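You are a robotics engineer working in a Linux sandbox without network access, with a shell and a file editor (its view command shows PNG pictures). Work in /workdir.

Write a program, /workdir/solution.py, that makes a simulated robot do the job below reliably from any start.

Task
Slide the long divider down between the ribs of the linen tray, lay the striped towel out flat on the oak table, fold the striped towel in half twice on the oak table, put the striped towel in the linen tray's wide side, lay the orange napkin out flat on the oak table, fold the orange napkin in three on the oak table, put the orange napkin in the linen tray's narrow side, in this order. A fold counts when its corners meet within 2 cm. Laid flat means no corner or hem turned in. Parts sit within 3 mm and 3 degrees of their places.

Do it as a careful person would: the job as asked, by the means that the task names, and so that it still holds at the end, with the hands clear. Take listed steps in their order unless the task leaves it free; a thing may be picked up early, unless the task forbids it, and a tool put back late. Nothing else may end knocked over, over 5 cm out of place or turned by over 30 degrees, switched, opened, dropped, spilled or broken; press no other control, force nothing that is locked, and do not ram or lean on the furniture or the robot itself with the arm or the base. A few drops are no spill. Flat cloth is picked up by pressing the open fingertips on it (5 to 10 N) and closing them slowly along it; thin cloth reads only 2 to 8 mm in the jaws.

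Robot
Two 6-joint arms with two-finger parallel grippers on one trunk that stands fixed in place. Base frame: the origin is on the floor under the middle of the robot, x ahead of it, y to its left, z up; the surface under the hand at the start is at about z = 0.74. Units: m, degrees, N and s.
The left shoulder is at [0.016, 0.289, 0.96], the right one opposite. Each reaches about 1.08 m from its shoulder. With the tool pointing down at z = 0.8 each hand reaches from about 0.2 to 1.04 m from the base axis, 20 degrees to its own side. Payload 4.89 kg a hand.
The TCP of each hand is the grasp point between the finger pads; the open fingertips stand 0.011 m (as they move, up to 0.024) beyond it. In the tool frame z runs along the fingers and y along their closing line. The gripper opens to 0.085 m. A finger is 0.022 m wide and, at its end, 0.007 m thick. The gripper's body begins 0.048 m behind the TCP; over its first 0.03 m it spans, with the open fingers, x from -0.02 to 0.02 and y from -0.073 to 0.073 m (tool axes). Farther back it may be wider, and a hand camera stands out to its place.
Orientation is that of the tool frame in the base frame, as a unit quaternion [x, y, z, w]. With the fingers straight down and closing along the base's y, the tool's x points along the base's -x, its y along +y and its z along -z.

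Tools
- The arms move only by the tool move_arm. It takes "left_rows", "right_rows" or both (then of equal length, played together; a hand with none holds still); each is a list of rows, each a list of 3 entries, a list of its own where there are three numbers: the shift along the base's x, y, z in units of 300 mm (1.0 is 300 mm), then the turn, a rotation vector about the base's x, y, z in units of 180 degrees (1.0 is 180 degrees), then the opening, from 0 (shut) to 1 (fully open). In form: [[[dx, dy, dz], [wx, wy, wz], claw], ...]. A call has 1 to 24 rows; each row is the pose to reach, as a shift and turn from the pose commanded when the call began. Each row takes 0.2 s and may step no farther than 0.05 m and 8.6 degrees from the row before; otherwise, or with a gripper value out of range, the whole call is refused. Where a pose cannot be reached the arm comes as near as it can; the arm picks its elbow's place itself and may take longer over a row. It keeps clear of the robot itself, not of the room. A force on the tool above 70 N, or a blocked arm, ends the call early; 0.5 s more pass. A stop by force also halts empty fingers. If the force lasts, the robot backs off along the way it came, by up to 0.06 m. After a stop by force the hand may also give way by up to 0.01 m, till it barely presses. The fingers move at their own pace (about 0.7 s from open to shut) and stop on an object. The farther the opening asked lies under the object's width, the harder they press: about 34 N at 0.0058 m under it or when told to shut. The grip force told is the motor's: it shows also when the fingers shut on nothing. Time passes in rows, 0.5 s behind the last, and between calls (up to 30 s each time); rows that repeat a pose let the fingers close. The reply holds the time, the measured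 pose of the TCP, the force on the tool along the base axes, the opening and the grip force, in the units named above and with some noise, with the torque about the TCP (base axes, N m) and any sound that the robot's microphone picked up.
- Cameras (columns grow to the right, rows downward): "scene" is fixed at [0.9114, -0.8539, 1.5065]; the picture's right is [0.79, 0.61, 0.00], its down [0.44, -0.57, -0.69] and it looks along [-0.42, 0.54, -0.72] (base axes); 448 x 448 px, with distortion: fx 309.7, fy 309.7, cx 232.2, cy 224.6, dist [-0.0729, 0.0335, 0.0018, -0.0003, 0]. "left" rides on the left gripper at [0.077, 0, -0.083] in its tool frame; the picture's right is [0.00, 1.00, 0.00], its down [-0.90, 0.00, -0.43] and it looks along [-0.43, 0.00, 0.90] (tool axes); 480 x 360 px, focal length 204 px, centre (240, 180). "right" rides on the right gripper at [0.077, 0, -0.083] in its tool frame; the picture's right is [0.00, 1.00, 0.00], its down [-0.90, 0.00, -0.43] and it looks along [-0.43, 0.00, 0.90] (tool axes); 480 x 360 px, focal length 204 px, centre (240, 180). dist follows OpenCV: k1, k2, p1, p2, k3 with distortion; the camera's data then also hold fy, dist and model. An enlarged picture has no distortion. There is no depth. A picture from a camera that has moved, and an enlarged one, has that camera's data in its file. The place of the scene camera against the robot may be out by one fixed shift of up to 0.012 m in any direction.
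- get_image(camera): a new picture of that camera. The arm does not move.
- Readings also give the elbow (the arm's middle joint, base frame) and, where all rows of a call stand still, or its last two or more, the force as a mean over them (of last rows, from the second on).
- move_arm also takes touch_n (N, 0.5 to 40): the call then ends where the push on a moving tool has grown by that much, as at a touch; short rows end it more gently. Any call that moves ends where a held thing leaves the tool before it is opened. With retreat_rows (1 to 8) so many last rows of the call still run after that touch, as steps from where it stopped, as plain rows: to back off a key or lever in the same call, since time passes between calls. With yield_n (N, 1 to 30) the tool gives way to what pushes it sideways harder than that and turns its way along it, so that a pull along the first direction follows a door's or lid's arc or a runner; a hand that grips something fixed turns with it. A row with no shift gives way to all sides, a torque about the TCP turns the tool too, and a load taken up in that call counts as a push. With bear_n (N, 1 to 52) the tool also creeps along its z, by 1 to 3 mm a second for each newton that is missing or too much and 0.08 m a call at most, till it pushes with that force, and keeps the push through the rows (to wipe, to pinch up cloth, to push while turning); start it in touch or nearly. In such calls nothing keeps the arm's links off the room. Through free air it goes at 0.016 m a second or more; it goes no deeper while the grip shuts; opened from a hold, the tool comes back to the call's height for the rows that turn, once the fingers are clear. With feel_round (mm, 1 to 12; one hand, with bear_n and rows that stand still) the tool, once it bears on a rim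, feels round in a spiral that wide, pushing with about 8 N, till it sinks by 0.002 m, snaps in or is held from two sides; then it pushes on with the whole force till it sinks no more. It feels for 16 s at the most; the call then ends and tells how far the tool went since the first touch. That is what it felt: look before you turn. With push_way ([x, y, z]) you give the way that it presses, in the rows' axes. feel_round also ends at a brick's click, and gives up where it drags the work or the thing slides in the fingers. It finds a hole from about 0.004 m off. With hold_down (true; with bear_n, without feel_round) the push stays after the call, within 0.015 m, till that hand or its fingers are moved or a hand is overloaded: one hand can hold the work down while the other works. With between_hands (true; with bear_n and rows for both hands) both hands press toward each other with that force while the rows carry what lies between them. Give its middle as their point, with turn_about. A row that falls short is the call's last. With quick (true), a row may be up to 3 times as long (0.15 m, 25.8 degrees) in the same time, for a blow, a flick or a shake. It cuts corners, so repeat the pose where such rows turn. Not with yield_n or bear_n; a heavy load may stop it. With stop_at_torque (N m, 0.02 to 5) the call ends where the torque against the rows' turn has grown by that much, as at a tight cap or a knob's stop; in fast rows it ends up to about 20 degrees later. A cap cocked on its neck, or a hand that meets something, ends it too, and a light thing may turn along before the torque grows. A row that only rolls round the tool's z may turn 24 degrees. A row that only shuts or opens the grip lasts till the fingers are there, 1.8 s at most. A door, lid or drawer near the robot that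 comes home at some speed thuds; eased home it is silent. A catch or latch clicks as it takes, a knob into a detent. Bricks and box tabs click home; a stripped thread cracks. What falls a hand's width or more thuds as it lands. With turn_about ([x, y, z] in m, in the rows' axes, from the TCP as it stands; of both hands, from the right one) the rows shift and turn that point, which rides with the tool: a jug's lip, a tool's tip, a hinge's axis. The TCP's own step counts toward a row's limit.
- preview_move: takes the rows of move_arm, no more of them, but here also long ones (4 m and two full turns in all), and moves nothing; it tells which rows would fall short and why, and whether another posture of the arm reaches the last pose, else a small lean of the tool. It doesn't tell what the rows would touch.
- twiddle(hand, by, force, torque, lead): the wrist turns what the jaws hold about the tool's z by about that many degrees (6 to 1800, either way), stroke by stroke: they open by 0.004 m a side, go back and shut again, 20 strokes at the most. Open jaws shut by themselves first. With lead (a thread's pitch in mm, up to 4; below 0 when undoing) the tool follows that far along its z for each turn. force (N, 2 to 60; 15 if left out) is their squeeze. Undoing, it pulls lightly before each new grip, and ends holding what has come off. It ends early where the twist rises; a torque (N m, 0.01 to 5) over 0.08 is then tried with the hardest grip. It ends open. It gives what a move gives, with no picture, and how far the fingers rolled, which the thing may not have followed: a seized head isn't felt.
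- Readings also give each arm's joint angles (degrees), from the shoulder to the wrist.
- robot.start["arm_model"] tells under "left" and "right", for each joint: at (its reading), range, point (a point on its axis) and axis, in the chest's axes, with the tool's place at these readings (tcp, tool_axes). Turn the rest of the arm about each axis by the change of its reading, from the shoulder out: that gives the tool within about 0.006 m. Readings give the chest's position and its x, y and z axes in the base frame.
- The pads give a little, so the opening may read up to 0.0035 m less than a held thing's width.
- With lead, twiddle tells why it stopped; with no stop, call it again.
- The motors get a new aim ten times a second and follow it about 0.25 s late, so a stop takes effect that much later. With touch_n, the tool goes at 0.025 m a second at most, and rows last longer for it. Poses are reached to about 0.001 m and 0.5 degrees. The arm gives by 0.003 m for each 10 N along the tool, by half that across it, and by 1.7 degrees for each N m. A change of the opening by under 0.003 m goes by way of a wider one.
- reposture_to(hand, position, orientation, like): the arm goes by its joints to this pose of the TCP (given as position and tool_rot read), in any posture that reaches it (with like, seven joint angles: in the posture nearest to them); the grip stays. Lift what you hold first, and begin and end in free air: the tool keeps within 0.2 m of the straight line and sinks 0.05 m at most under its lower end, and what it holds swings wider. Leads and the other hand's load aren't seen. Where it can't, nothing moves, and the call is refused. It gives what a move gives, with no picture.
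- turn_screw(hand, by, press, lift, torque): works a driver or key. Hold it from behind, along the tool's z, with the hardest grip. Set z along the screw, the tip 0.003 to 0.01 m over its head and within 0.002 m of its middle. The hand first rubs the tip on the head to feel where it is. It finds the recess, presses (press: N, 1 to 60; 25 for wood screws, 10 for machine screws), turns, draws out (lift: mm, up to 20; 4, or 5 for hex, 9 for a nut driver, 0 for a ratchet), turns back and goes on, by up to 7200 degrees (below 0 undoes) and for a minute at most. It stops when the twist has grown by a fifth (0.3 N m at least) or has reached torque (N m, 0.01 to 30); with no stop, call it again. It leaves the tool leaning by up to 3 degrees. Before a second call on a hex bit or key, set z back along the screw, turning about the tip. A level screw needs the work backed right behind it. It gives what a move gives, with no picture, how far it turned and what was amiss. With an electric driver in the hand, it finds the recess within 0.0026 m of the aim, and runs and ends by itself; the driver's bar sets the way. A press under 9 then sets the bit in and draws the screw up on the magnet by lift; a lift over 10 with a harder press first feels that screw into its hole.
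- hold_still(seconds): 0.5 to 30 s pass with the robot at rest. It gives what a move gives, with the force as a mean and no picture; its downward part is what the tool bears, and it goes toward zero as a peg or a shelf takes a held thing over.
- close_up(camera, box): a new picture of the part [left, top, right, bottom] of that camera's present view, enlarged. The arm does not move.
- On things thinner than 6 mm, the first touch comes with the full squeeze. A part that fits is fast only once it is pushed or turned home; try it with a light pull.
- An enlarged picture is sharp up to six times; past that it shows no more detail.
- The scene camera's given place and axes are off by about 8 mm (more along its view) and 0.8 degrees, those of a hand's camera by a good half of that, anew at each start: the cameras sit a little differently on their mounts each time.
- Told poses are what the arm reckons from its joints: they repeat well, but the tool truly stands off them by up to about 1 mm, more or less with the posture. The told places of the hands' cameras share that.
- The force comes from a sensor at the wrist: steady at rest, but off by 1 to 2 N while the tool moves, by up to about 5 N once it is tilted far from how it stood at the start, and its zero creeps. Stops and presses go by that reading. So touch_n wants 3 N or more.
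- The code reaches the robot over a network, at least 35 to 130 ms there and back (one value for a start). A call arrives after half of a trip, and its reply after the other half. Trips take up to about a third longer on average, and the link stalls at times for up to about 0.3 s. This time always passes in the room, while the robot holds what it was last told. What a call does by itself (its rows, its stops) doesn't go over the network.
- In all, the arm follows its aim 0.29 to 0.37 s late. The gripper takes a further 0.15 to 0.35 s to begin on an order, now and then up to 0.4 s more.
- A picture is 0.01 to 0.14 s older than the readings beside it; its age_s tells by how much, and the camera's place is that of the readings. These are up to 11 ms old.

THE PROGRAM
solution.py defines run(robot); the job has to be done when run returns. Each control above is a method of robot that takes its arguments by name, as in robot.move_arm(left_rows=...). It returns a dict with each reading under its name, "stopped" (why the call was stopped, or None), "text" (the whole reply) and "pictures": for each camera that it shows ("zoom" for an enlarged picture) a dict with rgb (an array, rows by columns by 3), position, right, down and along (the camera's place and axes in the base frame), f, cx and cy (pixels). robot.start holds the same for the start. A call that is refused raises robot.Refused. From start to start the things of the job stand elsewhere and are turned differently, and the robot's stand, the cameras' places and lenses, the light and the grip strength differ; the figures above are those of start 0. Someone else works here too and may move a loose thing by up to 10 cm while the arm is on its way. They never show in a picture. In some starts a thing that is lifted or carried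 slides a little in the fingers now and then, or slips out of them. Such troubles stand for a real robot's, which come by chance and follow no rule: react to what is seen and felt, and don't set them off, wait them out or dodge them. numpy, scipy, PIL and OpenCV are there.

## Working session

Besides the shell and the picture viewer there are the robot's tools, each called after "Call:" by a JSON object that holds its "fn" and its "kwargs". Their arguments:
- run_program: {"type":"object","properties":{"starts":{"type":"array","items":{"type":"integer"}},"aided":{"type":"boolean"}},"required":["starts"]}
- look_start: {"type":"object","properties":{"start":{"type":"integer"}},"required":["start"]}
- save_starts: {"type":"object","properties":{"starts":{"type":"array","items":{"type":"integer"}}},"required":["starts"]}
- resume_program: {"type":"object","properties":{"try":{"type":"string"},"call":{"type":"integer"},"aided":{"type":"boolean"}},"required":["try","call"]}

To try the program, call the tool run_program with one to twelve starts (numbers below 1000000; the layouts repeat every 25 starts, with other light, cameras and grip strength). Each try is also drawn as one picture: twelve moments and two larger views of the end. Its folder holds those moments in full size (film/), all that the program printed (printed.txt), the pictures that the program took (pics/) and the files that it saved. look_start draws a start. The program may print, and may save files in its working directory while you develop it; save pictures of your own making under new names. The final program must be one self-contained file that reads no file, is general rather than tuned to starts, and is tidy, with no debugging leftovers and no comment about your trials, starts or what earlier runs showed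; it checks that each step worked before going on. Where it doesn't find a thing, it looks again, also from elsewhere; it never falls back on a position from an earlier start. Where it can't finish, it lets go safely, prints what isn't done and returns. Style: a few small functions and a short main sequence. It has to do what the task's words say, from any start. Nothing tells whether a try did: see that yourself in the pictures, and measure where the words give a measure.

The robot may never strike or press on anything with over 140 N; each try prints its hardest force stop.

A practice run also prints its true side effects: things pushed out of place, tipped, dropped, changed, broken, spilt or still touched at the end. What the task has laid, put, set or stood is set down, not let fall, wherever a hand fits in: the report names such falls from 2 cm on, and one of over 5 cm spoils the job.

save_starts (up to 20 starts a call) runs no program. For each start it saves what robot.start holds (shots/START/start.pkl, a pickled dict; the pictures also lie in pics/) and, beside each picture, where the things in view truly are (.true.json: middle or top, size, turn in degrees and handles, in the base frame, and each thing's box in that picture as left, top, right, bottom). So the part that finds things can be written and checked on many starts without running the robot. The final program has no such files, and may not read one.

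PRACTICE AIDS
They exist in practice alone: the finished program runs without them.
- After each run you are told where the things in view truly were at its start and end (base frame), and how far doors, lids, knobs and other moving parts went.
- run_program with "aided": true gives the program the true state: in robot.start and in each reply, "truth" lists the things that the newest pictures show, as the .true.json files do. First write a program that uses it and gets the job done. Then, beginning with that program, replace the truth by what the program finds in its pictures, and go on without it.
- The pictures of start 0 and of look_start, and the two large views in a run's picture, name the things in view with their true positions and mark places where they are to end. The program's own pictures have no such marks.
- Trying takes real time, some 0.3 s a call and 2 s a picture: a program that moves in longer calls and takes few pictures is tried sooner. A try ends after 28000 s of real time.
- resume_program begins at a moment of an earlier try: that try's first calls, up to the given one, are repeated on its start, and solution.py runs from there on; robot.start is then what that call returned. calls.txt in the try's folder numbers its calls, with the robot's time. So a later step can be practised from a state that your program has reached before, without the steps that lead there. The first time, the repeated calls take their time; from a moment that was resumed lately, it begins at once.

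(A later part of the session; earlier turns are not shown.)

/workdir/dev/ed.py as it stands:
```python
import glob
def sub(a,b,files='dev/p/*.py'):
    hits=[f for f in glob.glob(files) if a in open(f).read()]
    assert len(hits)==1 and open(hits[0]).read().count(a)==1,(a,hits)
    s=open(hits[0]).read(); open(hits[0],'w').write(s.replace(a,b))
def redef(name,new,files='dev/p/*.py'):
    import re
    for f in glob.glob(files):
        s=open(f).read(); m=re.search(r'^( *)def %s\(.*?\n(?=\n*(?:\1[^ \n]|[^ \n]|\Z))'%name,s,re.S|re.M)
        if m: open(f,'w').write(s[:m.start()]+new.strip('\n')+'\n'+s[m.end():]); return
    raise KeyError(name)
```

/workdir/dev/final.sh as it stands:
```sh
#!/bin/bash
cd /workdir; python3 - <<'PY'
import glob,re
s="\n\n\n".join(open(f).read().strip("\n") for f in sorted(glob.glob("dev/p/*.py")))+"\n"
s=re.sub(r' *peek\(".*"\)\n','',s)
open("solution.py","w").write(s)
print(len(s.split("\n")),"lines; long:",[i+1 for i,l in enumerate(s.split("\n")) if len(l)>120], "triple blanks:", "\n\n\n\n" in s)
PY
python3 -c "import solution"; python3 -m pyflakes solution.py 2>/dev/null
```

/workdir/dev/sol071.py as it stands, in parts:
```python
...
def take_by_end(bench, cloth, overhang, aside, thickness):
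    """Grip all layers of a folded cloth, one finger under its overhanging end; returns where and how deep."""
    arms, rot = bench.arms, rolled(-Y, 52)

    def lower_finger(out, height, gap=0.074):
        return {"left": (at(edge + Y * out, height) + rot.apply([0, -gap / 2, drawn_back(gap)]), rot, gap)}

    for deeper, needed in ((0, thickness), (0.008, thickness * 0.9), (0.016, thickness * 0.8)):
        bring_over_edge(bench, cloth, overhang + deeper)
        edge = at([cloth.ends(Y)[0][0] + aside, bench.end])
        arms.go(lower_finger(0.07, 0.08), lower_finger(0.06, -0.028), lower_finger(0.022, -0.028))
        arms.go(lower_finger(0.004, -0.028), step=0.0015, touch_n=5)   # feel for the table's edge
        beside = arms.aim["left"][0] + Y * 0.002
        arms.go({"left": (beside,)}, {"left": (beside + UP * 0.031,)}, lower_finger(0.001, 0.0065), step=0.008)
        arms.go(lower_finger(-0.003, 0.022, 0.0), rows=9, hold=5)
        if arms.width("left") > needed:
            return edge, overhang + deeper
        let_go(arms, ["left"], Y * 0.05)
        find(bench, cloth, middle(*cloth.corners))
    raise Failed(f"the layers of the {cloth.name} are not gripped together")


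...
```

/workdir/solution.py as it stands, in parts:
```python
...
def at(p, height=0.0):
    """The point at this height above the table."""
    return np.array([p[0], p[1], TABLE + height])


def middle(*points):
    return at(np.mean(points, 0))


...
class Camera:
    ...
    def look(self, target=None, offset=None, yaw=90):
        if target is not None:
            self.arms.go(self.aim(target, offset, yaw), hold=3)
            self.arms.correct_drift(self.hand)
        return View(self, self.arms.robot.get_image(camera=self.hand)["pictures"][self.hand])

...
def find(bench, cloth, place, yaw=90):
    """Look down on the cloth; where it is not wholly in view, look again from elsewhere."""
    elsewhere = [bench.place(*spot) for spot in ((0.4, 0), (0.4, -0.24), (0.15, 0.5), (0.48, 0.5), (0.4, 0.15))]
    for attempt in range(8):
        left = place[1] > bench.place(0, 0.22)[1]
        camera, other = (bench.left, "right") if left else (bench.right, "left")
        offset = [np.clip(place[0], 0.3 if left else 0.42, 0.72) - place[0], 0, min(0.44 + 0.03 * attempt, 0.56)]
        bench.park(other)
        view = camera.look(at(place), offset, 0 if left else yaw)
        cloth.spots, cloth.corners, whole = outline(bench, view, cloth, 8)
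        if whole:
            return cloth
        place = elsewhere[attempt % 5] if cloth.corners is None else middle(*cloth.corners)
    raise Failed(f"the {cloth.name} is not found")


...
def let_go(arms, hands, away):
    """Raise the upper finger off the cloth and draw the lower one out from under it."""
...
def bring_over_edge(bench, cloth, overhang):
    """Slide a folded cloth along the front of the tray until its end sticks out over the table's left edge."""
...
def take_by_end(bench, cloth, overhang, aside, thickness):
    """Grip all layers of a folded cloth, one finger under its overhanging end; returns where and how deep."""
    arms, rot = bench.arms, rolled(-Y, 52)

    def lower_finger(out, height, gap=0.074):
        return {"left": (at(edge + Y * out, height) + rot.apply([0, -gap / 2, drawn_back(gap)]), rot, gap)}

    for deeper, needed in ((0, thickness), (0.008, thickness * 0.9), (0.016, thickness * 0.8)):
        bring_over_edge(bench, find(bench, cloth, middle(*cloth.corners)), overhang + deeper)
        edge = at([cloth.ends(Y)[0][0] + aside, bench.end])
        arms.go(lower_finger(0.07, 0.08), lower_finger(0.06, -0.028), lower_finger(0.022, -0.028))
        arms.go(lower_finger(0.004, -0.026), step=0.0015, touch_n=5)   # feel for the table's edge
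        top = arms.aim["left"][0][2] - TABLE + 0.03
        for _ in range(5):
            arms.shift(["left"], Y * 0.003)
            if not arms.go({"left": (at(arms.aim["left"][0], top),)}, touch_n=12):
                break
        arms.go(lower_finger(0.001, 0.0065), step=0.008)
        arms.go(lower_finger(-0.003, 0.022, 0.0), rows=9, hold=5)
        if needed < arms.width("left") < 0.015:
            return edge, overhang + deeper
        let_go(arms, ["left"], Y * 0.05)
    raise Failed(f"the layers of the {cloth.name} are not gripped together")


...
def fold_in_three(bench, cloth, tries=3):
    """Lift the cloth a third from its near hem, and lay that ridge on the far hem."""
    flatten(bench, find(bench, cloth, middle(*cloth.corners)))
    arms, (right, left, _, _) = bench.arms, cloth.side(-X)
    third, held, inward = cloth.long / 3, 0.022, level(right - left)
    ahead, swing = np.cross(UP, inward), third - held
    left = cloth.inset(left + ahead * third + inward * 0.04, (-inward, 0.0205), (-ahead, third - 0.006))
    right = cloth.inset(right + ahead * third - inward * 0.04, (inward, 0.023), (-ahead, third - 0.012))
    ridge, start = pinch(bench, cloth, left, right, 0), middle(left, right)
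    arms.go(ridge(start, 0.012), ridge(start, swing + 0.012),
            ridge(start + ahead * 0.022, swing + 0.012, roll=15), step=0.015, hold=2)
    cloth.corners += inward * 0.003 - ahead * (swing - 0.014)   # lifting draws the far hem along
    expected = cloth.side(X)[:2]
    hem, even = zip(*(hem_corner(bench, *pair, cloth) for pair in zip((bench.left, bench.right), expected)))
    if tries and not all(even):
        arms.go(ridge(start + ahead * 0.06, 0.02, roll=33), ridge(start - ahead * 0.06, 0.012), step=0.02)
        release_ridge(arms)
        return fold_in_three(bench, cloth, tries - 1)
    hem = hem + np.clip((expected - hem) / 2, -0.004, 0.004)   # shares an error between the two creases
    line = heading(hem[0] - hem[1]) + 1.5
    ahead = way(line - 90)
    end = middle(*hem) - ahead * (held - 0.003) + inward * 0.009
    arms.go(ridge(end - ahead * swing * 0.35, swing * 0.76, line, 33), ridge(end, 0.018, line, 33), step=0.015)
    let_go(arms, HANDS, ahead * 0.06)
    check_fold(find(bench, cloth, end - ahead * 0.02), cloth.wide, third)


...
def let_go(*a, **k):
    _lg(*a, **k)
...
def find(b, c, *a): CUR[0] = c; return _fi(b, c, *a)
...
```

```bash
cd /workdir; cat dev/p/3_scene.py dev/p/4_divider.py
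```

```text
# ---------------------------------------------------------------- table and tray

ON_TABLE, IN_ITS_PLANE, ANY_WAY = (0, 1, 5), (0, 2, 4), range(6)   # the ways a box may move in a fit
BESIDE_TRAY = (-0.03, -0.31, 0.33)


class Bench:
    """The robot's arms and cameras, and what they have found of the table and the tray."""

    def __init__(self, robot):
        self.arms = Arms(robot)
        self.left, self.right = (Camera(self.arms, hand) for hand in HANDS)
        self.near = self.end = self.tray = None   # x of the table's near edge, y of its left end

    def table(self, step, height=0.0, margin=0.0):
        """A grid over the table, this far in from its edges."""
        low = np.array([self.near, self.end - TABLE_SIZE[1]])
        return grid(low + margin, low + TABLE_SIZE - margin, step, height)

    def place(self, back, aside=0.0):
        """A point on the free part of the table, right of the tray, this far from the near edge."""
        return at([self.near + back, self.end - 0.815 + aside])

    def park(self, hand):
        """Take a hand out of the other's way."""
        lane = self.place(0)[1]
        y, yaw = (lane + 0.46, -45) if hand == "left" else (min(lane - 0.4, -0.5), 45)
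        if length(self.arms.aim[hand][0] - at([0.5, y], 0.23)) > 0.01:
            self.arms.go({hand: (at([0.5, y], 0.23), tool(yaw))})

    def watch(self):
        """Take a view of the whole tray from its side with the right camera."""
        return self.right.look(self.tray.centre, BESIDE_TRAY, 90)


def find_table(bench, views):
    """Find the near and left edges, where the yellow of the oak gives way to the floor."""
    points = grid([0.1, 0.1], [0.75, 1.0], 0.002)
    rgb = np.exp(mosaic(views, points) + bench.left.oak)
    yellow, edges = cv2.GaussianBlur(np.maximum(rgb @ [0.3, 1, -1.3], 0), (3, 3), 2), []
    for axis, inward in ((0, 1), (1, -1)):
        inner, outer = (np.roll(yellow, sign * inward * 3, axis) for sign in (-1, 1))
        rise = np.nansum(inner - outer, 1 - axis)
        peak = 10 + np.argmax(np.nansum((inner - outer) / (outer + 40), 1 - axis)[10:-10])
        around = slice(peak - 7, peak + 8)
        weights = np.maximum(rise[around] - rise[peak] / 4, 1e-6)
        edges.append(np.average(points.take(0, 1 - axis)[around, axis], weights=weights))
    bench.near, bench.end = edges[0] + MOULDING, edges[1] - MOULDING


def learn_oak(bench, views):
    colours = mosaic(views, bench.table(0.01)[2:15]).reshape(-1, 3)
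    views[0].camera.oak += np.nan_to_num(average(colours))


def spot_tray(bench, views):
    points = bench.table(0.005, TRAY_SIZE[2])
    colours = mosaic(views, points)
    pale = np.clip(colours @ HUE, 0, 0.15) * (colours @ GREY < 0.45)
    _, centre, yaw = best_rectangle(points, pale, TRAY_SIZE[:2], range(-39, 40, 3))
    tray = Box(at(centre, TRAY_SIZE[2] / 2), turn(UP, yaw), TRAY_SIZE, PALE_WOOD)
    return fit(tray, views, ON_TABLE, (0.025, 0.012))[0]


def rim_views(view, tray):
    corners = np.array(list(product((-0.43, 0.43), (-0.46, 0.46), [0.1]))) * TRAY_SIZE
    return view.camera.close_ups(view, tray.point(corners))


def calibrate(camera, tray, free, poses):
    """Find the error of a camera's mount from the way the tray's rim looks in several poses."""
    whole, close = [], []
    for offset, yaw in poses:
        whole.append(camera.look(tray.centre, offset, yaw))
        close += rim_views(whole[-1], tray)
    tray, _ = fit(tray, whole, free, (0.018, 0.005), [camera])
    tray, share = fit(tray, close, free, (0.003, 0.0012), [camera])
    if share < 0.6:
        camera.mount = np.zeros(6)
        raise Again("the tray is not seen clearly")
    return tray, whole


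def survey(bench):
    """Find the table and the tray, and calibrate both cameras."""
    bench.arms.go({"right": (at([0.5, -0.45], 0.35), tool())})
    wide = [bench.left.look(at([0.55, y]), [0, 0, 0.52], -90) for y in (0.15, 0.42, 0.7)]
    find_table(bench, wide)
    learn_oak(bench, wide)
    poses = ([-0.15, 0.05, 0.46], -90), ([0, 0.05, 0.44], -90), ([-0.07, -0.05, 0.44], 90)
    bench.tray, _ = calibrate(bench.left, spot_tray(bench, wide), ON_TABLE, poses)
    find_table(bench, wide)
    bench.arms.shift(["left"], Y * 0.25)
    seen, views = calibrate(bench.right, bench.tray, ON_TABLE, (([-0.12, -0.1, 0.44], -90), (BESIDE_TRAY, 90)))
    bench.right.offset += bench.tray.centre - seen.centre
    learn_oak(bench, views)


def refind_tray(bench):
    """Measure the tray anew; it may have been nudged or moved."""
    tray, share = fit(bench.tray, rim_views(bench.watch(), bench.tray), ON_TABLE, (0.003, 0.0015))
    for offset in ([-0.1, -0.25, 0.48], [0, -0.3, 0.4], [-0.15, -0.15, 0.45]):
        if share > 0.6:
            bench.tray = tray
            return tray
        view = bench.right.look(bench.tray.centre, offset, 90)
        tray = spot_tray(bench, [view])
        tray, share = fit(tray, rim_views(view, tray), ON_TABLE, (0.008, 0.003, 0.0015))
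        bench.watch()
    raise Again("the tray is not seen clearly")


# ---------------------------------------------------------------- divider

def end_views(view, divider):
    return view.camera.close_ups(view, divider.point(np.outer([-0.12, 0.12], X)))


def sight_divider(bench, target, offset):
    """The darkest bar in a view: how clear it is, its middle, the eye, the rays to its ends, and close-ups."""
    view = bench.left.look(target, offset, -90 * np.sign(offset[1]))
    (eye, _), table = view.frame(), bench.table(0.005)
    points = table + (eye - table) * 0.03 / (eye[2] - TABLE)   # at the divider's height, seen against the table
    dark = np.clip(view.colours(points) @ DARK_WOOD - 0.05, 0, 0.3)
    dark -= cv2.blur(np.nan_to_num(dark), (21, 21)) / cv2.blur(np.isfinite(dark) + 1e-6, (21, 21))
    score, centre, yaw = best_rectangle(points, dark, (DIVIDER_SIZE[0], 0.03), range(-90, 90, 2))
    bar = Box(centre, turn(UP, yaw), DIVIDER_SIZE, DARK_WOOD)
    return score, centre, eye, unit(bar.point(np.outer([-0.17, 0.17], X)) - eye), end_views(view, bar)


def crossing(eyes, rays):
    """The point nearest to all rays."""
    across = [np.eye(3) - np.outer(ray, ray) for ray in rays]
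    return np.linalg.solve(sum(across), sum(a @ eye for a, eye in zip(across, eyes)))


def find_divider(bench, target):
    """Look at the divider from both sides and from above; it may stand, lean or lie anywhere about the tray."""
    for back, aside, needed in ((0.06, 0.24, 0.55), (0.1, 0.22, 0.55), (0.06, 0.16, 0.45), (0.03, 0.12, 0.35)):
        sights = [sight_divider(bench, target, [-back, y, 0.45]) for y in (-aside, aside)]
        _, _, eyes, rays, close = zip(*sights)
        (a, b), target = (crossing(eyes, pair) for pair in zip(*rays)), at(best(sights)[1])
        slope = np.degrees(np.arcsin(unit(b - a)[2]))
        guess, fits = Box((a + b) / 2, turn(UP, heading(b - a)) * turn(Y, -slope), DIVIDER_SIZE, DARK_WOOD), []
        if length(guess.centre - target) > 0.12:
            continue
        views = sum(close, end_views(bench.left.look(guess.centre, [-back, 0.02, 0.4], -90), guess))
        for roll in (0, -0.6, 0.6, 1.5):
            divider, share = fit(guess.moved(np.r_[0, 0, 0, roll, 0, 0]), views, ANY_WAY, (0.02, 0.012, 0.008, 0.004))
            lowest = divider.centre[2] - abs(divider.rot.as_matrix()[2]) @ DIVIDER_SIZE / 2
            if share > needed and length(divider.centre - guess.centre) < 0.04 and -0.007 < lowest - TABLE < 0.055:
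                fits.append((share + 0.1 * (abs(divider.rot.apply(Y)[2]) < 0.1), divider))
        if fits:
            _, divider = best(fits)
            return divider.moved(np.r_[0, 0, 0, np.pi * (divider.rot.apply(UP) @ (Y + UP) < 0), 0, 0])
    raise Again("the divider is not found")


def in_hand(arms, spot, hold):
    """Where the divider is when the fingertips are at spot and the tool is turned as hold, in its axes."""
    p, rot = arms.pose("left")
    return Box(p - (rot * hold.inv()).apply(spot), rot * hold.inv(), DIVIDER_SIZE, DARK_WOOD)


def take(arms, divider, spot, hold, width):
    """Grip the divider at spot, or up to 11 mm short of it if the fingertips meet something."""
    p, rot = divider.point(spot), divider.rot * hold
    back = rot.apply(-UP)
    arms.go({"left": (p + back * 0.07 + UP * 0.08, rot, width + 0.022)}, {"left": (p + back * 0.055,)})
    if arms.go({"left": (p,)}, touch_n=5):
        arms.shift(["left"], back * 0.0005)
    short = length(arms.pose("left")[0] - p)
    if short < 0.011:
        arms.shift(["left"], 0, 0.0, rows=3, hold=3)
    if abs(arms.width("left") - width) > 0.005:
        arms.shift(["left"], 0, width + 0.022, hold=2)
        arms.shift(["left"], back * (0.055 - short))
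        raise Again("the divider is not gripped")
    return in_hand(arms, spot - hold.apply(UP * short), hold)


def carry(arms, divider, *places, **options):
    """Bring the held divider through these places (centre, orientation); returns where it then is."""
    p, rot = arms.pose("left")
    spot, hold = divider.rot.inv().apply(p - divider.centre), divider.rot.inv() * rot
    arms.go(*({"left": (centre + turned.apply(spot), turned * hold)} for centre, turned in places),
            step=0.025, **options)
    if arms.width("left") < 0.003:
        raise Again("the divider slipped out of the fingers")
    return in_hand(arms, spot, hold)


def lay_on_edge(bench, divider):
    """Put a divider that lies flat over the table's left edge, so that a finger gets under it."""
    arms, ledge = bench.arms, [bench.near + 0.29, bench.end - 0.009]
    lying = turn(UP, -15) * turn(X, -90)
    tilt = np.clip(np.arcsin(divider.rot.apply(UP)[2]), -0.3, 0.3)   # following it would put a finger on the table
    divider = take(arms, divider.moved(np.r_[0, 0, 0, -tilt, 0, 0]), Y * 0.012, turn(X, 90) * tool(), DIVIDER_SIZE[2])
    divider = carry(arms, divider, (at(divider.centre, 0.075), divider.rot),
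                    (at(ledge - Y[:2] * 0.02, 0.065), lying), (at(ledge, 0.025), lying))
    divider = carry(arms, divider, (at(ledge, 0.003), lying), touch_n=4)
    arms.shift(["left"], 0, 0.07, rows=3, hold=2)
    arms.shift(["left"], UP * 0.12)
    return replace(divider, centre=at(divider.centre, DIVIDER_SIZE[1] / 2))


def slide_clear(bench, divider, tries=3):
    """Slide a fallen divider under the fingertips to where there is room to grip it."""
    arms, tray, start = bench.arms, bench.tray, at(divider.centre)
    across, along = tray.rot.inv().apply(start - tray.centre)[1], level(divider.rot.apply(X))
    goal = at(tray.point(Y * (WIDE_SIDE if across > SLOT else NARROW_SIDE)[0]))
    if abs(across) > TRAY_SIZE[1] / 2:
        goal = at([bench.near + 0.19, tray.point([-0.2, across + 0.005 * np.sign(across), 0])[1]])
    fallen = divider.rot.apply(UP)[2] < 0.93 and divider.centre[2] < TABLE + 0.04
    if not (tries and fallen) or start[1] > bench.end - 0.06 or length(goal - start) < 0.025:
        return divider
    arms.go({"left": (divider.centre + UP * 0.12, tool(heading(along) - 90), 0.04)},
            {"left": (divider.centre + UP * 0.035,)})
    arms.go({"left": (start,)}, touch_n=6)
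    arms.shift(["left"], goal - start, step=0.012, bear_n=PRESS)
    arms.aim["left"] = (*arms.pose("left"), 0.04)
    arms.shift(["left"], UP * 0.1)
    return slide_clear(bench, find_divider(bench, goal), tries - 1)


def pick_up_divider(bench):
    bench.park("right")
    divider, spot = slide_clear(bench, find_divider(bench, at(bench.tray.centre + Y * 0.22))), -UP * 0.009
    if divider.rot.apply(UP)[2] < 0.7:
        spot = np.array([-0.06, 0, 0.004])
        if divider.point(spot)[1] < bench.end + 0.006:
            divider = lay_on_edge(bench, divider)
    return take(bench.arms, divider, spot, tool(), DIVIDER_SIZE[1])


def measure_divider(bench, divider):
    """Where the divider truly is in the plane of the slot; it can shift and tilt in the fingers."""
    view = bench.right.look()
    divider, _ = fit(divider, [view], IN_ITS_PLANE, (0.025, 0.015, 0.008))
    return fit(divider, end_views(view, divider), IN_ITS_PLANE, (0.008, 0.004))


def raised(divider):
    """How far the higher end of the upright divider is above its seat."""
    return divider.point(np.outer([-0.5, 0.5], X) * DIVIDER_SIZE)[:, 2].max() - TABLE - SEAT


def insert_divider(bench):
    """Lower the divider with a small wiggle, so that each end finds its way between the ribs."""
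    arms, divider = bench.arms, pick_up_divider(bench)
    for aside in (0, 0.0015, -0.0015, 0.003, -0.003, 0, 0.005, -0.005, 0.002, -0.002):
        divider = carry(arms, divider, (at(divider.centre, 0.09), divider.rot),
                        (at(divider.centre, 0.09), turn(UP, heading(divider.rot.apply(X)))),
                        (at(bench.tray.point(Y * 0.26), 0.09), bench.tray.rot))
        tray = refind_tray(bench)
        seat, (divider, _) = at(tray.point(Y * SLOT), SEAT), measure_divider(bench, divider)
        divider = carry(arms, divider, (at(divider.centre, 0.09), tray.rot), (seat + UP * 0.055, tray.rot), hold=2)
        divider, _ = measure_divider(bench, divider)
        wiggle = [(seat + Y * aside + way(45 * k) * 0.0028 + UP * (0.042 - k * 0.0003),
                   turn(UP, 0.6 * np.sin(0.5 * k)) * tray.rot) for k in range(45)]
        divider, _ = measure_divider(bench, carry(arms, divider, *wiggle, (seat + Y * aside + UP * 0.026, tray.rot)))
        if raised(divider) < 0.031:
            divider = carry(arms, divider, (at(divider.centre, SEAT - 0.003), divider.rot), touch_n=12)
            divider, _ = measure_divider(bench, divider)
            if raised(divider) < 0.008:
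                break
    else:
        raise Failed("the divider does not go between the ribs")
    arms.shift(["left"], 0, 0.03, rows=3, hold=2)
    arms.shift(["left"], UP * 0.15)
    divider, share = measure_divider(bench, replace(divider, centre=seat, rot=tray.rot))
    if share < 0.4 or abs(raised(divider)) > 0.006:
        raise Again("the divider is not seated")
```

```bash
cd /workdir; python3 - <<'E'
exec(open('dev/ed.py').read())
sub("bring_over_edge(bench, find(bench, cloth, middle(*cloth.corners)), overhang + deeper)","bring_over_edge(bench, cloth, overhang + deeper)")
sub("""        let_go(arms, ["left"], Y * 0.05)
    raise""","""        let_go(arms, ["left"], Y * 0.05)
        find(bench, cloth, middle(*cloth.corners))
    raise""")
sub("view = camera.look(at(place), offset, 0 if left else yaw)","view = camera.look(at(place), offset, 0 if left else (yaw, yaw, 15, 90)[attempt % 4])")
sub("(-ahead, third - 0.006))","(-ahead, third - 0.007))")
sub("ahead * (held - 0.003) + inward","ahead * held + inward")
E
bash dev/final.sh; cp solution.py dev/sol078.py; cat dev/last.py dev/res.py
```

```text
1140 lines; long: [] triple blanks: False
# python3 dev/last.py RUN : the last picture that each try took
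import sys,glob,cv2,numpy as np
ims=[]
for d in sorted(glob.glob(f'runs/{sys.argv[1]}_start*')):
    f=sorted(glob.glob(d+'/pics/*.png'))[int(sys.argv[2]) if len(sys.argv)>2 else -1]; a=cv2.resize(cv2.imread(f)[:250,110:330],None,fx=1.5,fy=1.5); cv2.putText(a,d.split('start')[1],(5,20),0,.7,(255,255,255),2); ims.append(a)
while len(ims)%6: ims.append(a*0)
cv2.imwrite('/tmp/a.png',np.vstack([np.hstack(ims[i:i+6]) for i in range(0,len(ims),6)]))
# python3 dev/res.py RUN_start > code that rebuilds the bench of that run
import pickle,glob,sys,numpy as np
c=pickle.load(open(sorted(glob.glob(f'runs/{sys.argv[1]}/p[0-9]*.pkl'))[-1],'rb'))['cal']; L=lambda a:np.asarray(a).tolist()
print(f"""def resumed(robot):
    b = Bench(robot); b.near, b.end = {float(c['near'])}, {float(c['end'])}
    b.tray = Box(np.array({L(c['tray'][0])}), Rot.from_quat({L(c['tray'][1])}), TRAY_SIZE, PALE_WOOD)
    b.left.mount, b.left.oak = np.array({L(c['left'][0])}), np.array({L(c['left'][1])})
    b.right.mount, b.right.oak = np.array({L(c['right'][0])}), np.array({L(c['right'][1])})
    for h in HANDS: b.arms.aim[h] = (*b.arms.pose(h), 0.0 if b.arms.width(h) < 0.01 else b.arms.width(h))
    return b
""")
```

Call:
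{"fn": "run_program", "kwargs": {"starts": [70,71,72,73,74,75,76,77,78,79,80,81]}}

```text
start 70: the program ran to its end; ended at 663 s after 402 calls; force stops 0; side effects: none; picture: runs/078_start70/film.png
truly, at the start (base frame, m): linen tray middle [0.618, 0.273, 0.762], turned -89.0 degrees; long divider middle [0.672, 0.551, 0.777], turned -5.0 degrees; striped towel middle [0.739, -0.319, 0.745], its own corners [[0.665, -0.174, 0.741], [0.65, -0.457, 0.741], [0.852, -0.463, 0.741], [0.837, -0.177, 0.741]], 47% lying open; oak table top [0.58, 0.12, 0.74], turned -90.0 degrees; linen tray's wide side top [0.616, 0.344, 0.745], turned -89.0 degrees; orange napkin middle [0.756, -0.055, 0.744], its own corners [[0.618, -0.064, 0.741], [0.875, -0.114, 0.741], [0.899, 0.012, 0.741], [0.636, 0.027, 0.741]], 52% lying open; linen tray's narrow side top [0.62, 0.172, 0.745], turned -89.0 degrees; divider stand middle [0.672, 0.551, 0.755], turned -5.0 degrees
truly, at the end (base frame, m): linen tray middle [0.618, 0.274, 0.762], turned -88.0 degrees; long divider middle [0.619, 0.243, 0.77], turned 2.0 degrees; striped towel middle [0.606, 0.344, 0.749], its own corners [[0.496, 0.406, 0.755], [0.501, 0.407, 0.75], [0.49, 0.402, 0.747], [0.494, 0.404, 0.746]], 27% lying open; oak table top [0.58, 0.12, 0.74], turned -90.0 degrees; linen tray's wide side top [0.616, 0.345, 0.745], turned -88.0 degrees; orange napkin middle [0.629, 0.171, 0.748], its own corners [[0.494, 0.125, 0.769], [0.763, 0.144, 0.762], [0.77, 0.219, 0.746], [0.491, 0.212, 0.746]], 38% lying open; linen tray's narrow side top [0.62, 0.173, 0.745], turned -88.0 degrees; teal t-shirt middle [0.389, -0.659, 0.773], its own corners (two of the hem, then the upper outer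 ends) [[0.434, -0.653, 0.743], [0.393, -0.647, 0.741], [0.342, -0.587, 0.741], [0.408, -0.761, 0.741]], the middle of its top edge [0.335, -0.673, 0.747], 21% lying open; folded yellow t-shirt middle [0.665, -0.655, 0.771], turned -89.0 degrees; folded yellow t-shirt middle [0.675, -0.651, 0.75], turned -91.0 degrees
The job is done.

start 71: the program ran to its end; ended at 933 s after 560 calls; force stops 0; side effects: none; picture: runs/078_start71/film.png
truly, at the start (base frame, m): linen tray middle [0.677, 0.227, 0.762], turned -90.0 degrees; long divider middle [0.671, 0.492, 0.777], turned -3.0 degrees; striped towel middle [0.74, -0.377, 0.745], its own corners [[0.661, -0.235, 0.741], [0.657, -0.519, 0.741], [0.859, -0.515, 0.741], [0.832, -0.231, 0.741]], 48% lying open; oak table top [0.63, 0.07, 0.74], turned -90.0 degrees; linen tray's wide side top [0.677, 0.298, 0.745], turned -90.0 degrees; orange napkin middle [0.81, -0.075, 0.748], its own corners [[0.675, -0.105, 0.741], [0.93, -0.132, 0.741], [0.947, -0.003, 0.741], [0.684, -0.007, 0.741]], 45% lying open; linen tray's narrow side top [0.678, 0.126, 0.745], turned -90.0 degrees; divider stand middle [0.671, 0.492, 0.755], turned -3.0 degrees
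truly, at the end (base frame, m): linen tray middle [0.684, 0.227, 0.762], turned -89.0 degrees; long divider middle [0.684, 0.197, 0.77], turned 1.0 degrees; striped towel middle [0.665, 0.302, 0.749], its own corners [[0.559, 0.361, 0.754], [0.562, 0.363, 0.749], [0.549, 0.358, 0.747], [0.553, 0.361, 0.746]], 27% lying open; oak table top [0.63, 0.07, 0.74], turned -90.0 degrees; linen tray's wide side top [0.682, 0.298, 0.745], turned -89.0 degrees; orange napkin middle [0.693, 0.124, 0.749], its own corners [[0.554, 0.082, 0.771], [0.825, 0.09, 0.759], [0.834, 0.17, 0.746], [0.555, 0.165, 0.746]], 38% lying open; linen tray's narrow side top [0.686, 0.126, 0.745], turned -89.0 degrees; teal t-shirt middle [0.439, -0.709, 0.773], its own corners (two of the hem, then the upper outer ends) [[0.484, -0.703, 0.743], [0.443, -0.697, 0.741], [0.392, -0.637, 0.741], [0.458, -0.811, 0.741]], the middle of its top edge [0.385, -0.723, 0.747], 21% lying open; folded yellow t-shirt middle [0.715, -0.705, 0.771], turned -89.0 degrees; folded yellow t-shirt middle [0.725, -0.701, 0.75], turned -91.0 degrees
Trying again: the orange napkin has been moved.
Trying again: the orange napkin has been moved.
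The job is done.

start 72: the program ran to its end; ended at 677 s after 409 calls; force stops 0; side effects: none; picture: runs/078_start72/film.png
truly, at the start (base frame, m): linen tray middle [0.605, 0.287, 0.762], turned -89.0 degrees; long divider middle [0.656, 0.569, 0.777], turned -16.0 degrees; striped towel middle [0.717, -0.331, 0.745], its own corners [[0.639, -0.19, 0.741], [0.636, -0.474, 0.741], [0.839, -0.468, 0.741], [0.805, -0.183, 0.741]], 48% lying open; oak table top [0.58, 0.12, 0.74], turned -90.0 degrees; linen tray's wide side top [0.605, 0.358, 0.745], turned -89.0 degrees; orange napkin middle [0.76, -0.059, 0.744], its own corners [[0.623, -0.048, 0.741], [0.87, -0.133, 0.741], [0.91, -0.01, 0.741], [0.652, 0.039, 0.741]], 52% lying open; linen tray's narrow side top [0.607, 0.187, 0.745], turned -89.0 degrees; divider stand middle [0.656, 0.569, 0.755], turned -16.0 degrees
truly, at the end (base frame, m): linen tray middle [0.606, 0.289, 0.762], turned -89.0 degrees; long divider middle [0.607, 0.259, 0.77], turned 1.0 degrees; striped towel middle [0.597, 0.361, 0.749], its own corners [[0.486, 0.417, 0.752], [0.492, 0.422, 0.749], [0.479, 0.42, 0.748], [0.483, 0.421, 0.746]], 27% lying open; oak table top [0.58, 0.12, 0.74], turned -90.0 degrees; linen tray's wide side top [0.605, 0.36, 0.745], turned -89.0 degrees; orange napkin middle [0.618, 0.188, 0.749], its own corners [[0.475, 0.151, 0.766], [0.747, 0.153, 0.761], [0.758, 0.235, 0.746], [0.479, 0.226, 0.746]], 37% lying open; linen tray's narrow side top [0.608, 0.188, 0.745], turned -89.0 degrees; teal t-shirt middle [0.389, -0.659, 0.773], its own corners (two of the hem, then the upper outer ends) [[0.434, -0.653, 0.743], [0.393, -0.647, 0.741], [0.342, -0.587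, 0.741], [0.408, -0.761, 0.741]], the middle of its top edge [0.335, -0.673, 0.747], 21% lying open; folded yellow t-shirt middle [0.665, -0.655, 0.771], turned -89.0 degrees; folded yellow t-shirt middle [0.675, -0.651, 0.75], turned -91.0 degrees
The job is done.

start 73: the program ran to its end; ended at 689 s after 385 calls; force stops 0; side effects: none; picture: runs/078_start73/film.png
truly, at the start (base frame, m): linen tray middle [0.633, 0.339, 0.762], turned -91.0 degrees; long divider middle [0.652, 0.614, 0.777], turned 1.0 degrees; striped towel middle [0.736, -0.271, 0.745], its own corners [[0.659, -0.129, 0.741], [0.651, -0.412, 0.741], [0.853, -0.412, 0.741], [0.83, -0.127, 0.741]], 48% lying open; oak table top [0.58, 0.17, 0.74], turned -90.0 degrees; linen tray's wide side top [0.633, 0.41, 0.745], turned -91.0 degrees; orange napkin middle [0.793, -0.007, 0.744], its own corners [[0.672, -0.077, 0.742], [0.926, -0.009, 0.741], [0.893, 0.116, 0.741], [0.649, 0.017, 0.741]], 53% lying open; linen tray's narrow side top [0.631, 0.238, 0.745], turned -91.0 degrees; divider stand middle [0.652, 0.614, 0.755], turned 1.0 degrees
truly, at the end (base frame, m): linen tray middle [0.633, 0.341, 0.762], turned -91.0 degrees; long divider middle [0.633, 0.31, 0.77], turned 0.0 degrees; striped towel middle [0.614, 0.413, 0.75], its own corners [[0.506, 0.48, 0.755], [0.508, 0.478, 0.749], [0.501, 0.472, 0.747], [0.505, 0.473, 0.746]], 27% lying open; oak table top [0.58, 0.17, 0.74], turned -90.0 degrees; linen tray's wide side top [0.634, 0.412, 0.745], turned -91.0 degrees; orange napkin middle [0.641, 0.238, 0.748], its own corners [[0.503, 0.202, 0.766], [0.77, 0.192, 0.756], [0.78, 0.291, 0.746], [0.503, 0.287, 0.746]], 40% lying open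; linen tray's narrow side top [0.632, 0.24, 0.745], turned -91.0 degrees; teal t-shirt middle [0.389, -0.609, 0.773], its own corners (two of the hem, then the upper outer ends) [[0.434, -0.603, 0.743], [0.393, -0.597, 0.741], [0.342, -0.537, 0.741], [0.408, -0.711, 0.741]], the middle of its top edge [0.335, -0.623, 0.747], 21% lying open; folded yellow t-shirt middle [0.665, -0.605, 0.771], turned -89.0 degrees; folded yellow t-shirt middle [0.675, -0.601, 0.75], turned -91.0 degrees
The job is done.

start 74: the program ran to its end; ended at 825 s after 499 calls; force stops 0; side effects: none; picture: runs/078_start74/film.png
truly, at the start (base frame, m): linen tray middle [0.629, 0.242, 0.762], turned -88.0 degrees; long divider middle [0.648, 0.487, 0.777], turned -2.0 degrees; striped towel middle [0.743, -0.378, 0.746], its own corners [[0.683, -0.227, 0.741], [0.64, -0.508, 0.741], [0.841, -0.532, 0.741], [0.853, -0.246, 0.741]], 48% lying open; oak table top [0.58, 0.07, 0.74], turned -90.0 degrees; linen tray's wide side top [0.626, 0.313, 0.745], turned -88.0 degrees; orange napkin middle [0.79, -0.083, 0.744], its own corners [[0.654, -0.078, 0.741], [0.904, -0.151, 0.741], [0.937, -0.026, 0.741], [0.677, 0.009, 0.741]], 52% lying open; linen tray's narrow side top [0.632, 0.141, 0.745], turned -88.0 degrees; divider stand middle [0.648, 0.487, 0.755], turned -2.0 degrees; folded yellow t-shirt middle [0.665, -0.705, 0.771], turned -89.0 degrees; folded yellow t-shirt middle [0.675, -0.701, 0.75], turned -91.0 degrees
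truly, at the end (base frame, m): linen tray middle [0.629, 0.243, 0.762], turned -88.0 degrees; long divider middle [0.631, 0.212, 0.77], turned 2.0 degrees; striped towel middle [0.609, 0.317, 0.749], its own corners [[0.498, 0.378, 0.752], [0.496, 0.376, 0.751], [0.496, 0.372, 0.747], [0.499, 0.375, 0.746]], 28% lying open; oak table top [0.58, 0.07, 0.74], turned -90.0 degrees; linen tray's wide side top [0.626, 0.314, 0.745], turned -88.0 degrees; orange napkin middle [0.639, 0.142, 0.748], its own corners [[0.499, 0.103, 0.766], [0.768, 0.099, 0.748], [0.777, 0.2, 0.746], [0.5, 0.183, 0.746]], 38% lying open; linen tray's narrow side top [0.633, 0.142, 0.745], turned -88.0 degrees; teal t-shirt middle [0.389, -0.709, 0.773], its own corners (two of the hem, then the upper outer ends) [[0.434, -0.703, 0.743], [0.393, -0.697, 0.741], [0.342, -0.637, 0.741], [0.408, -0.811, 0.741]], the middle of its top edge [0.335, -0.723, 0.747], 21% lying open; folded yellow t-shirt middle [0.665, -0.705, 0.771], turned -89.0 degrees; folded yellow t-shirt middle [0.675, -0.701, 0.75], turned -91.0 degrees
Trying again: the divider slipped out of the fingers.
The job is done.

start 75: the program ran to its end; ended at 694 s after 412 calls; force stops 0; side effects: none; picture: runs/078_start75/film.png
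truly, at the start (base frame, m): linen tray middle [0.591, 0.185, 0.762], turned -92.0 degrees; long divider middle [0.626, 0.418, 0.777], turned 0.0 degrees; striped towel middle [0.74, -0.418, 0.745], its own corners [[0.664, -0.275, 0.741], [0.654, -0.558, 0.741], [0.855, -0.56, 0.741], [0.835, -0.274, 0.741]], 48% lying open; oak table top [0.58, 0.02, 0.74], turned -90.0 degrees; linen tray's wide side top [0.593, 0.256, 0.745], turned -92.0 degrees; orange napkin middle [0.71, -0.145, 0.748], its own corners [[0.571, -0.144, 0.742], [0.812, -0.228, 0.741], [0.861, -0.111, 0.741], [0.604, -0.048, 0.741]], 45% lying open; linen tray's narrow side top [0.589, 0.084, 0.745], turned -92.0 degrees; divider stand middle [0.626, 0.418, 0.755], turned 0.0 degrees; folded yellow t-shirt middle [0.665, -0.755, 0.771], turned -89.0 degrees; folded yellow t-shirt middle [0.675, -0.751, 0.75], turned -91.0 degrees; teal t-shirt middle [0.389, -0.759, 0.773], its own corners (two of the hem, then the upper outer ends) [[0.434, -0.753, 0.743], [0.393, -0.747, 0.741], [0.342, -0.687, 0.741], [0.408, -0.861, 0.741]], the middle of its top edge [0.335, -0.773, 0.747], 21% lying open
truly, at the end (base frame, m): linen tray middle [0.592, 0.184, 0.762], turned -92.0 degrees; long divider middle [0.591, 0.154, 0.77], turned -2.0 degrees; striped towel middle [0.589, 0.257, 0.749], its own corners [[0.481, 0.317, 0.75], [0.485, 0.32, 0.749], [0.473, 0.318, 0.748], [0.476, 0.317, 0.746]], 28% lying open; oak table top [0.58, 0.02, 0.74], turned -90.0 degrees; linen tray's wide side top [0.594, 0.255, 0.745], turned -92.0 degrees; orange napkin middle [0.597, 0.076, 0.749], its own corners [[0.455, 0.044, 0.765], [0.722, 0.022, 0.748], [0.738, 0.125, 0.746], [0.459, 0.122, 0.746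]], 39% lying open; linen tray's narrow side top [0.589, 0.083, 0.745], turned -92.0 degrees; teal t-shirt middle [0.389, -0.759, 0.773], its own corners (two of the hem, then the upper outer ends) [[0.434, -0.753, 0.743], [0.393, -0.747, 0.741], [0.342, -0.687, 0.741], [0.408, -0.861, 0.741]], the middle of its top edge [0.335, -0.773, 0.747], 21% lying open; folded yellow t-shirt middle [0.665, -0.755, 0.771], turned -89.0 degrees; folded yellow t-shirt middle [0.675, -0.751, 0.75], turned -91.0 degrees
The job is done.

start 76: the program ran to its end; ended at 675 s after 376 calls; force stops 0; side effects: none; picture: runs/078_start76/film.png
truly, at the start (base frame, m): linen tray middle [0.653, 0.242, 0.762], turned -90.0 degrees; long divider middle [0.711, 0.519, 0.777], turned 11.0 degrees; striped towel middle [0.779, -0.384, 0.745], its own corners [[0.71, -0.237, 0.741], [0.686, -0.52, 0.741], [0.887, -0.532, 0.741], [0.881, -0.245, 0.741]], 48% lying open; oak table top [0.63, 0.07, 0.74], turned -90.0 degrees; linen tray's wide side top [0.653, 0.313, 0.745], turned -90.0 degrees; orange napkin middle [0.841, -0.095, 0.744], its own corners [[0.729, -0.174, 0.741], [0.974, -0.082, 0.741], [0.927, 0.037, 0.741], [0.696, -0.088, 0.741]], 53% lying open; linen tray's narrow side top [0.653, 0.141, 0.745], turned -90.0 degrees; divider stand middle [0.711, 0.519, 0.755], turned 11.0 degrees
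truly, at the end (base frame, m): linen tray middle [0.653, 0.243, 0.762], turned -90.0 degrees; long divider middle [0.654, 0.213, 0.77], turned 0.0 degrees; striped towel middle [0.632, 0.318, 0.749], its own corners [[0.523, 0.38, 0.756], [0.524, 0.38, 0.75], [0.515, 0.374, 0.747], [0.521, 0.375, 0.746]], 26% lying open; oak table top [0.63, 0.07, 0.74], turned -90.0 degrees; linen tray's wide side top [0.653, 0.314, 0.745], turned -90.0 degrees; orange napkin middle [0.66, 0.144, 0.748], its own corners [[0.524, 0.095, 0.76], [0.793, 0.113, 0.759], [0.802, 0.188, 0.746], [0.524, 0.193, 0.746]], 37% lying open; linen tray's narrow side top [0.654, 0.142, 0.745], turned -90.0 degrees; teal t-shirt middle [0.439, -0.709, 0.773], its own corners (two of the hem, then the upper outer ends) [[0.484, -0.703, 0.743], [0.443, -0.696, 0.741], [0.392, -0.636, 0.741], [0.458, -0.811, 0.741]], the middle of its top edge [0.385, -0.723, 0.747], 21% lying open; folded yellow t-shirt middle [0.715, -0.704, 0.771], turned -89.0 degrees; folded yellow t-shirt middle [0.725, -0.7, 0.75], turned -91.0 degrees
The job is done.

start 77: the program ran to its end; ended at 875 s after 515 calls; force stops 0; side effects: none; picture: runs/078_start77/film.png
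truly, at the start (base frame, m): linen tray middle [0.662, 0.382, 0.762], turned -88.0 degrees; long divider middle [0.684, 0.641, 0.777], turned 2.0 degrees; striped towel middle [0.83, -0.22, 0.745], its own corners [[0.747, -0.079, 0.741], [0.749, -0.364, 0.741], [0.952, -0.356, 0.741], [0.918, -0.072, 0.741]], 48% lying open; oak table top [0.63, 0.22, 0.74], turned -90.0 degrees; linen tray's wide side top [0.66, 0.453, 0.745], turned -88.0 degrees; orange napkin middle [0.849, 0.046, 0.744], its own corners [[0.712, 0.045, 0.741], [0.965, -0.018, 0.741], [0.994, 0.108, 0.741], [0.734, 0.134, 0.741]], 52% lying open; linen tray's narrow side top [0.665, 0.281, 0.745], turned -88.0 degrees; divider stand middle [0.684, 0.641, 0.755], turned 2.0 degrees
truly, at the end (base frame, m): linen tray middle [0.662, 0.382, 0.762], turned -88.0 degrees; long divider middle [0.663, 0.352, 0.77], turned 2.0 degrees; striped towel middle [0.648, 0.456, 0.75], its own corners [[0.538, 0.515, 0.755], [0.546, 0.519, 0.749], [0.532, 0.517, 0.747], [0.535, 0.518, 0.746]], 27% lying open; oak table top [0.63, 0.22, 0.74], turned -90.0 degrees; linen tray's wide side top [0.66, 0.453, 0.745], turned -88.0 degrees; orange napkin middle [0.673, 0.277, 0.749], its own corners [[0.531, 0.234, 0.765], [0.804, 0.234, 0.747], [0.809, 0.343, 0.746], [0.532, 0.316, 0.746]], 39% lying open; linen tray's narrow side top [0.666, 0.281, 0.745], turned -88.0 degrees; teal t-shirt middle [0.439, -0.559, 0.773], its own corners (two of the hem, then the upper outer ends) [[0.484, -0.553, 0.743], [0.443, -0.547, 0.741], [0.392, -0.487, 0.741], [0.458, -0.661, 0.741]], the middle of its top edge [0.385, -0.573, 0.747], 21% lying open; folded yellow t-shirt middle [0.715, -0.555, 0.771], turned -89.0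 degrees; folded yellow t-shirt middle [0.725, -0.551, 0.75], turned -91.0 degrees
The job is done.

start 78: the program ran to its end; ended at 613 s after 376 calls; force stops 0; side effects: none; picture: runs/078_start78/film.png
truly, at the start (base frame, m): linen tray middle [0.657, 0.279, 0.762], turned -91.0 degrees; long divider middle [0.694, 0.562, 0.777], turned 5.0 degrees; striped towel middle [0.84, -0.324, 0.745], its own corners [[0.772, -0.177, 0.741], [0.748, -0.461, 0.741], [0.951, -0.47, 0.741], [0.941, -0.185, 0.741]], 49% lying open; oak table top [0.63, 0.12, 0.74], turned -90.0 degrees; linen tray's wide side top [0.658, 0.35, 0.745], turned -91.0 degrees; orange napkin middle [0.801, -0.022, 0.744], its own corners [[0.676, -0.074, 0.741], [0.933, -0.03, 0.741], [0.906, 0.095, 0.741], [0.658, 0.006, 0.741]], 52% lying open; linen tray's narrow side top [0.655, 0.178, 0.745], turned -91.0 degrees
truly, at the end (base frame, m): linen tray middle [0.656, 0.28, 0.762], turned -91.0 degrees; long divider middle [0.657, 0.249, 0.77], turned -1.0 degrees; striped towel middle [0.651, 0.355, 0.749], its own corners [[0.542, 0.42, 0.753], [0.545, 0.419, 0.749], [0.537, 0.417, 0.747], [0.542, 0.419, 0.746]], 28% lying open; oak table top [0.63, 0.12, 0.74], turned -90.0 degrees; linen tray's wide side top [0.658, 0.351, 0.745], turned -91.0 degrees; orange napkin middle [0.663, 0.174, 0.749], its own corners [[0.522, 0.136, 0.767], [0.794, 0.137, 0.752], [0.809, 0.202, 0.746], [0.532, 0.224, 0.746]], 36% lying open; linen tray's narrow side top [0.655, 0.179, 0.745], turned -91.0 degrees; teal t-shirt middle [0.439, -0.659, 0.773], its own corners (two of the hem, then the upper outer ends) [[0.484, -0.653, 0.743], [0.443, -0.647, 0.741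], [0.392, -0.587, 0.741], [0.458, -0.761, 0.741]], the middle of its top edge [0.385, -0.673, 0.747], 21% lying open; folded yellow t-shirt middle [0.715, -0.655, 0.771], turned -89.0 degrees; folded yellow t-shirt middle [0.725, -0.651, 0.75], turned -91.0 degrees
The job is done.

start 79: the program ran to its end; ended at 891 s after 548 calls; force stops 0; side effects: none; picture: runs/078_start79/film.png
truly, at the start (base frame, m): linen tray middle [0.746, 0.24, 0.762], turned -91.0 degrees; long divider middle [0.795, 0.512, 0.777], turned 10.0 degrees; striped towel middle [0.93, -0.379, 0.745], its own corners [[0.862, -0.232, 0.741], [0.837, -0.514, 0.741], [1.039, -0.526, 0.741], [1.032, -0.241, 0.741]], 48% lying open; oak table top [0.73, 0.07, 0.74], turned -90.0 degrees; linen tray's wide side top [0.747, 0.311, 0.745], turned -91.0 degrees; orange napkin middle [0.899, -0.093, 0.744], its own corners [[0.763, -0.097, 0.741], [1.018, -0.153, 0.741], [1.043, -0.027, 0.741], [0.78, -0.009, 0.741]], 52% lying open; linen tray's narrow side top [0.745, 0.139, 0.745], turned -91.0 degrees; divider stand middle [0.795, 0.512, 0.755], turned 10.0 degrees; folded yellow t-shirt middle [0.815, -0.705, 0.771], turned -89.0 degrees; teal t-shirt middle [0.539, -0.709, 0.773], its own corners (two of the hem, then the upper outer ends) [[0.584, -0.703, 0.743], [0.543, -0.697, 0.741], [0.492, -0.637, 0.741], [0.558, -0.811, 0.741]], the middle of its top edge [0.485, -0.723, 0.747], 21% lying open; folded yellow t-shirt middle [0.825, -0.701, 0.75], turned -91.0 degrees
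truly, at the end (base frame, m): linen tray middle [0.745, 0.24, 0.762], turned -91.0 degrees; long divider middle [0.745, 0.209, 0.77], turned -1.0 degrees; striped towel middle [0.729, 0.309, 0.749], its own corners [[0.626, 0.375, 0.753], [0.628, 0.376, 0.75], [0.613, 0.368, 0.747], [0.617, 0.371, 0.746]], 28% lying open; oak table top [0.73, 0.07, 0.74], turned -90.0 degrees; linen tray's wide side top [0.746, 0.311, 0.745], turned -91.0 degrees; orange napkin middle [0.75, 0.134, 0.749], its own corners [[0.611, 0.096, 0.769], [0.882, 0.094, 0.76], [0.893, 0.171, 0.746], [0.615, 0.184, 0.746]], 35% lying open; linen tray's narrow side top [0.744, 0.139, 0.745], turned -91.0 degrees; teal t-shirt middle [0.539, -0.709, 0.773], its own corners (two of the hem, then the upper outer ends) [[0.584, -0.703, 0.743], [0.543, -0.697, 0.741], [0.492, -0.637, 0.741], [0.558, -0.811, 0.741]], the middle of its top edge [0.485, -0.723, 0.747], 21% lying open; folded yellow t-shirt middle [0.815, -0.705, 0.771], turned -89.0 degrees; folded yellow t-shirt middle [0.825, -0.701, 0.75], turned -91.0 degrees
Trying again: the divider slipped out of the fingers.
The job is done.

start 80: the program ran to its end; ended at 743 s after 426 calls; force stops 0; side effects: none; picture: runs/078_start80/film.png
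truly, at the start (base frame, m): linen tray middle [0.619, 0.294, 0.762], turned -88.0 degrees; long divider middle [0.621, 0.555, 0.777], turned 7.0 degrees; striped towel middle [0.739, -0.323, 0.745], its own corners [[0.673, -0.175, 0.741], [0.64, -0.459, 0.741], [0.848, -0.472, 0.741], [0.842, -0.186, 0.741]], 49% lying open; oak table top [0.58, 0.12, 0.74], turned -90.0 degrees; linen tray's wide side top [0.617, 0.365, 0.745], turned -88.0 degrees; orange napkin middle [0.796, -0.032, 0.744], its own corners [[0.66, -0.022, 0.741], [0.907, -0.104, 0.741], [0.946, 0.018, 0.741], [0.688, 0.065, 0.741]], 52% lying open; linen tray's narrow side top [0.623, 0.193, 0.745], turned -88.0 degrees
truly, at the end (base frame, m): linen tray middle [0.618, 0.295, 0.762], turned -88.0 degrees; long divider middle [0.619, 0.265, 0.77], turned 2.0 degrees; striped towel middle [0.603, 0.367, 0.75], its own corners [[0.494, 0.426, 0.756], [0.495, 0.426, 0.749], [0.487, 0.426, 0.747], [0.492, 0.428, 0.746]], 28% lying open; oak table top [0.58, 0.12, 0.74], turned -90.0 degrees; linen tray's wide side top [0.616, 0.366, 0.745], turned -88.0 degrees; orange napkin middle [0.629, 0.2, 0.747], its own corners [[0.485, 0.147, 0.746], [0.76, 0.17, 0.76], [0.774, 0.246, 0.746], [0.496, 0.247, 0.746]], 38% lying open; linen tray's narrow side top [0.622, 0.194, 0.745], turned -88.0 degrees; teal t-shirt middle [0.389, -0.659, 0.773], its own corners (two of the hem, then the upper outer ends) [[0.434, -0.653, 0.743], [0.393, -0.647, 0.741], [0.342, -0.587, 0.741], [0.408, -0.761, 0.741]], the middle of its top edge [0.335, -0.673, 0.747], 21% lying open; folded yellow t-shirt middle [0.665, -0.655, 0.771], turned -89.0 degrees; folded yellow t-shirt middle [0.675, -0.651, 0.75],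 turned -91.0 degrees
truly, parts that move: second window handle turns from 0 (shut) to 90 (open) degrees: 0 at the start, 0 to 0 on the way, 0 at the end
Trying again: the divider slipped out of the fingers.
The job is done.

start 81: the program ran to its end; ended at 684 s after 393 calls; force stops 0; side effects: none; picture: runs/078_start81/film.png
truly, at the start (base frame, m): linen tray middle [0.73, 0.33, 0.762], turned -86.0 degrees; long divider middle [0.768, 0.616, 0.777], turned -11.0 degrees; striped towel middle [0.824, -0.284, 0.745], its own corners [[0.755, -0.138, 0.741], [0.735, -0.422, 0.741], [0.937, -0.428, 0.741], [0.922, -0.143, 0.741]], 49% lying open; oak table top [0.68, 0.17, 0.74], turned -90.0 degrees; linen tray's wide side top [0.725, 0.401, 0.745], turned -86.0 degrees; orange napkin middle [0.839, -0.003, 0.744], its own corners [[0.724, -0.08, 0.741], [0.972, 0.007, 0.741], [0.927, 0.129, 0.741], [0.694, 0.008, 0.741]], 52% lying open; linen tray's narrow side top [0.737, 0.229, 0.745], turned -86.0 degrees
truly, at the end (base frame, m): linen tray middle [0.733, 0.33, 0.762], turned -86.0 degrees; long divider middle [0.734, 0.3, 0.77], turned 4.0 degrees; striped towel middle [0.712, 0.402, 0.749], its own corners [[0.598, 0.46, 0.75], [0.598, 0.458, 0.748], [0.597, 0.451, 0.747], [0.601, 0.454, 0.746]], 27% lying open; oak table top [0.68, 0.17, 0.74], turned -90.0 degrees; linen tray's wide side top [0.728, 0.4, 0.745], turned -86.0 degrees; orange napkin middle [0.743, 0.223, 0.749], its own corners [[0.603, 0.181, 0.761], [0.877, 0.188, 0.757], [0.886, 0.261, 0.746], [0.607, 0.262, 0.746]], 37% lying open; linen tray's narrow side top [0.74, 0.229, 0.745], turned -86.0 degrees; teal t-shirt middle [0.489,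 -0.609, 0.773], its own corners (two of the hem, then the upper outer ends) [[0.534, -0.603, 0.743], [0.493, -0.597, 0.741], [0.442, -0.537, 0.741], [0.508, -0.711, 0.741]], the middle of its top edge [0.435, -0.623, 0.747], 21% lying open; folded yellow t-shirt middle [0.765, -0.605, 0.771], turned -89.0 degrees; folded yellow t-shirt middle [0.775, -0.601, 0.75], turned -91.0 degrees
The job is done.
```

```bash
cd /workdir; python3 dev/last.py 078
```

```text
(no output)
```

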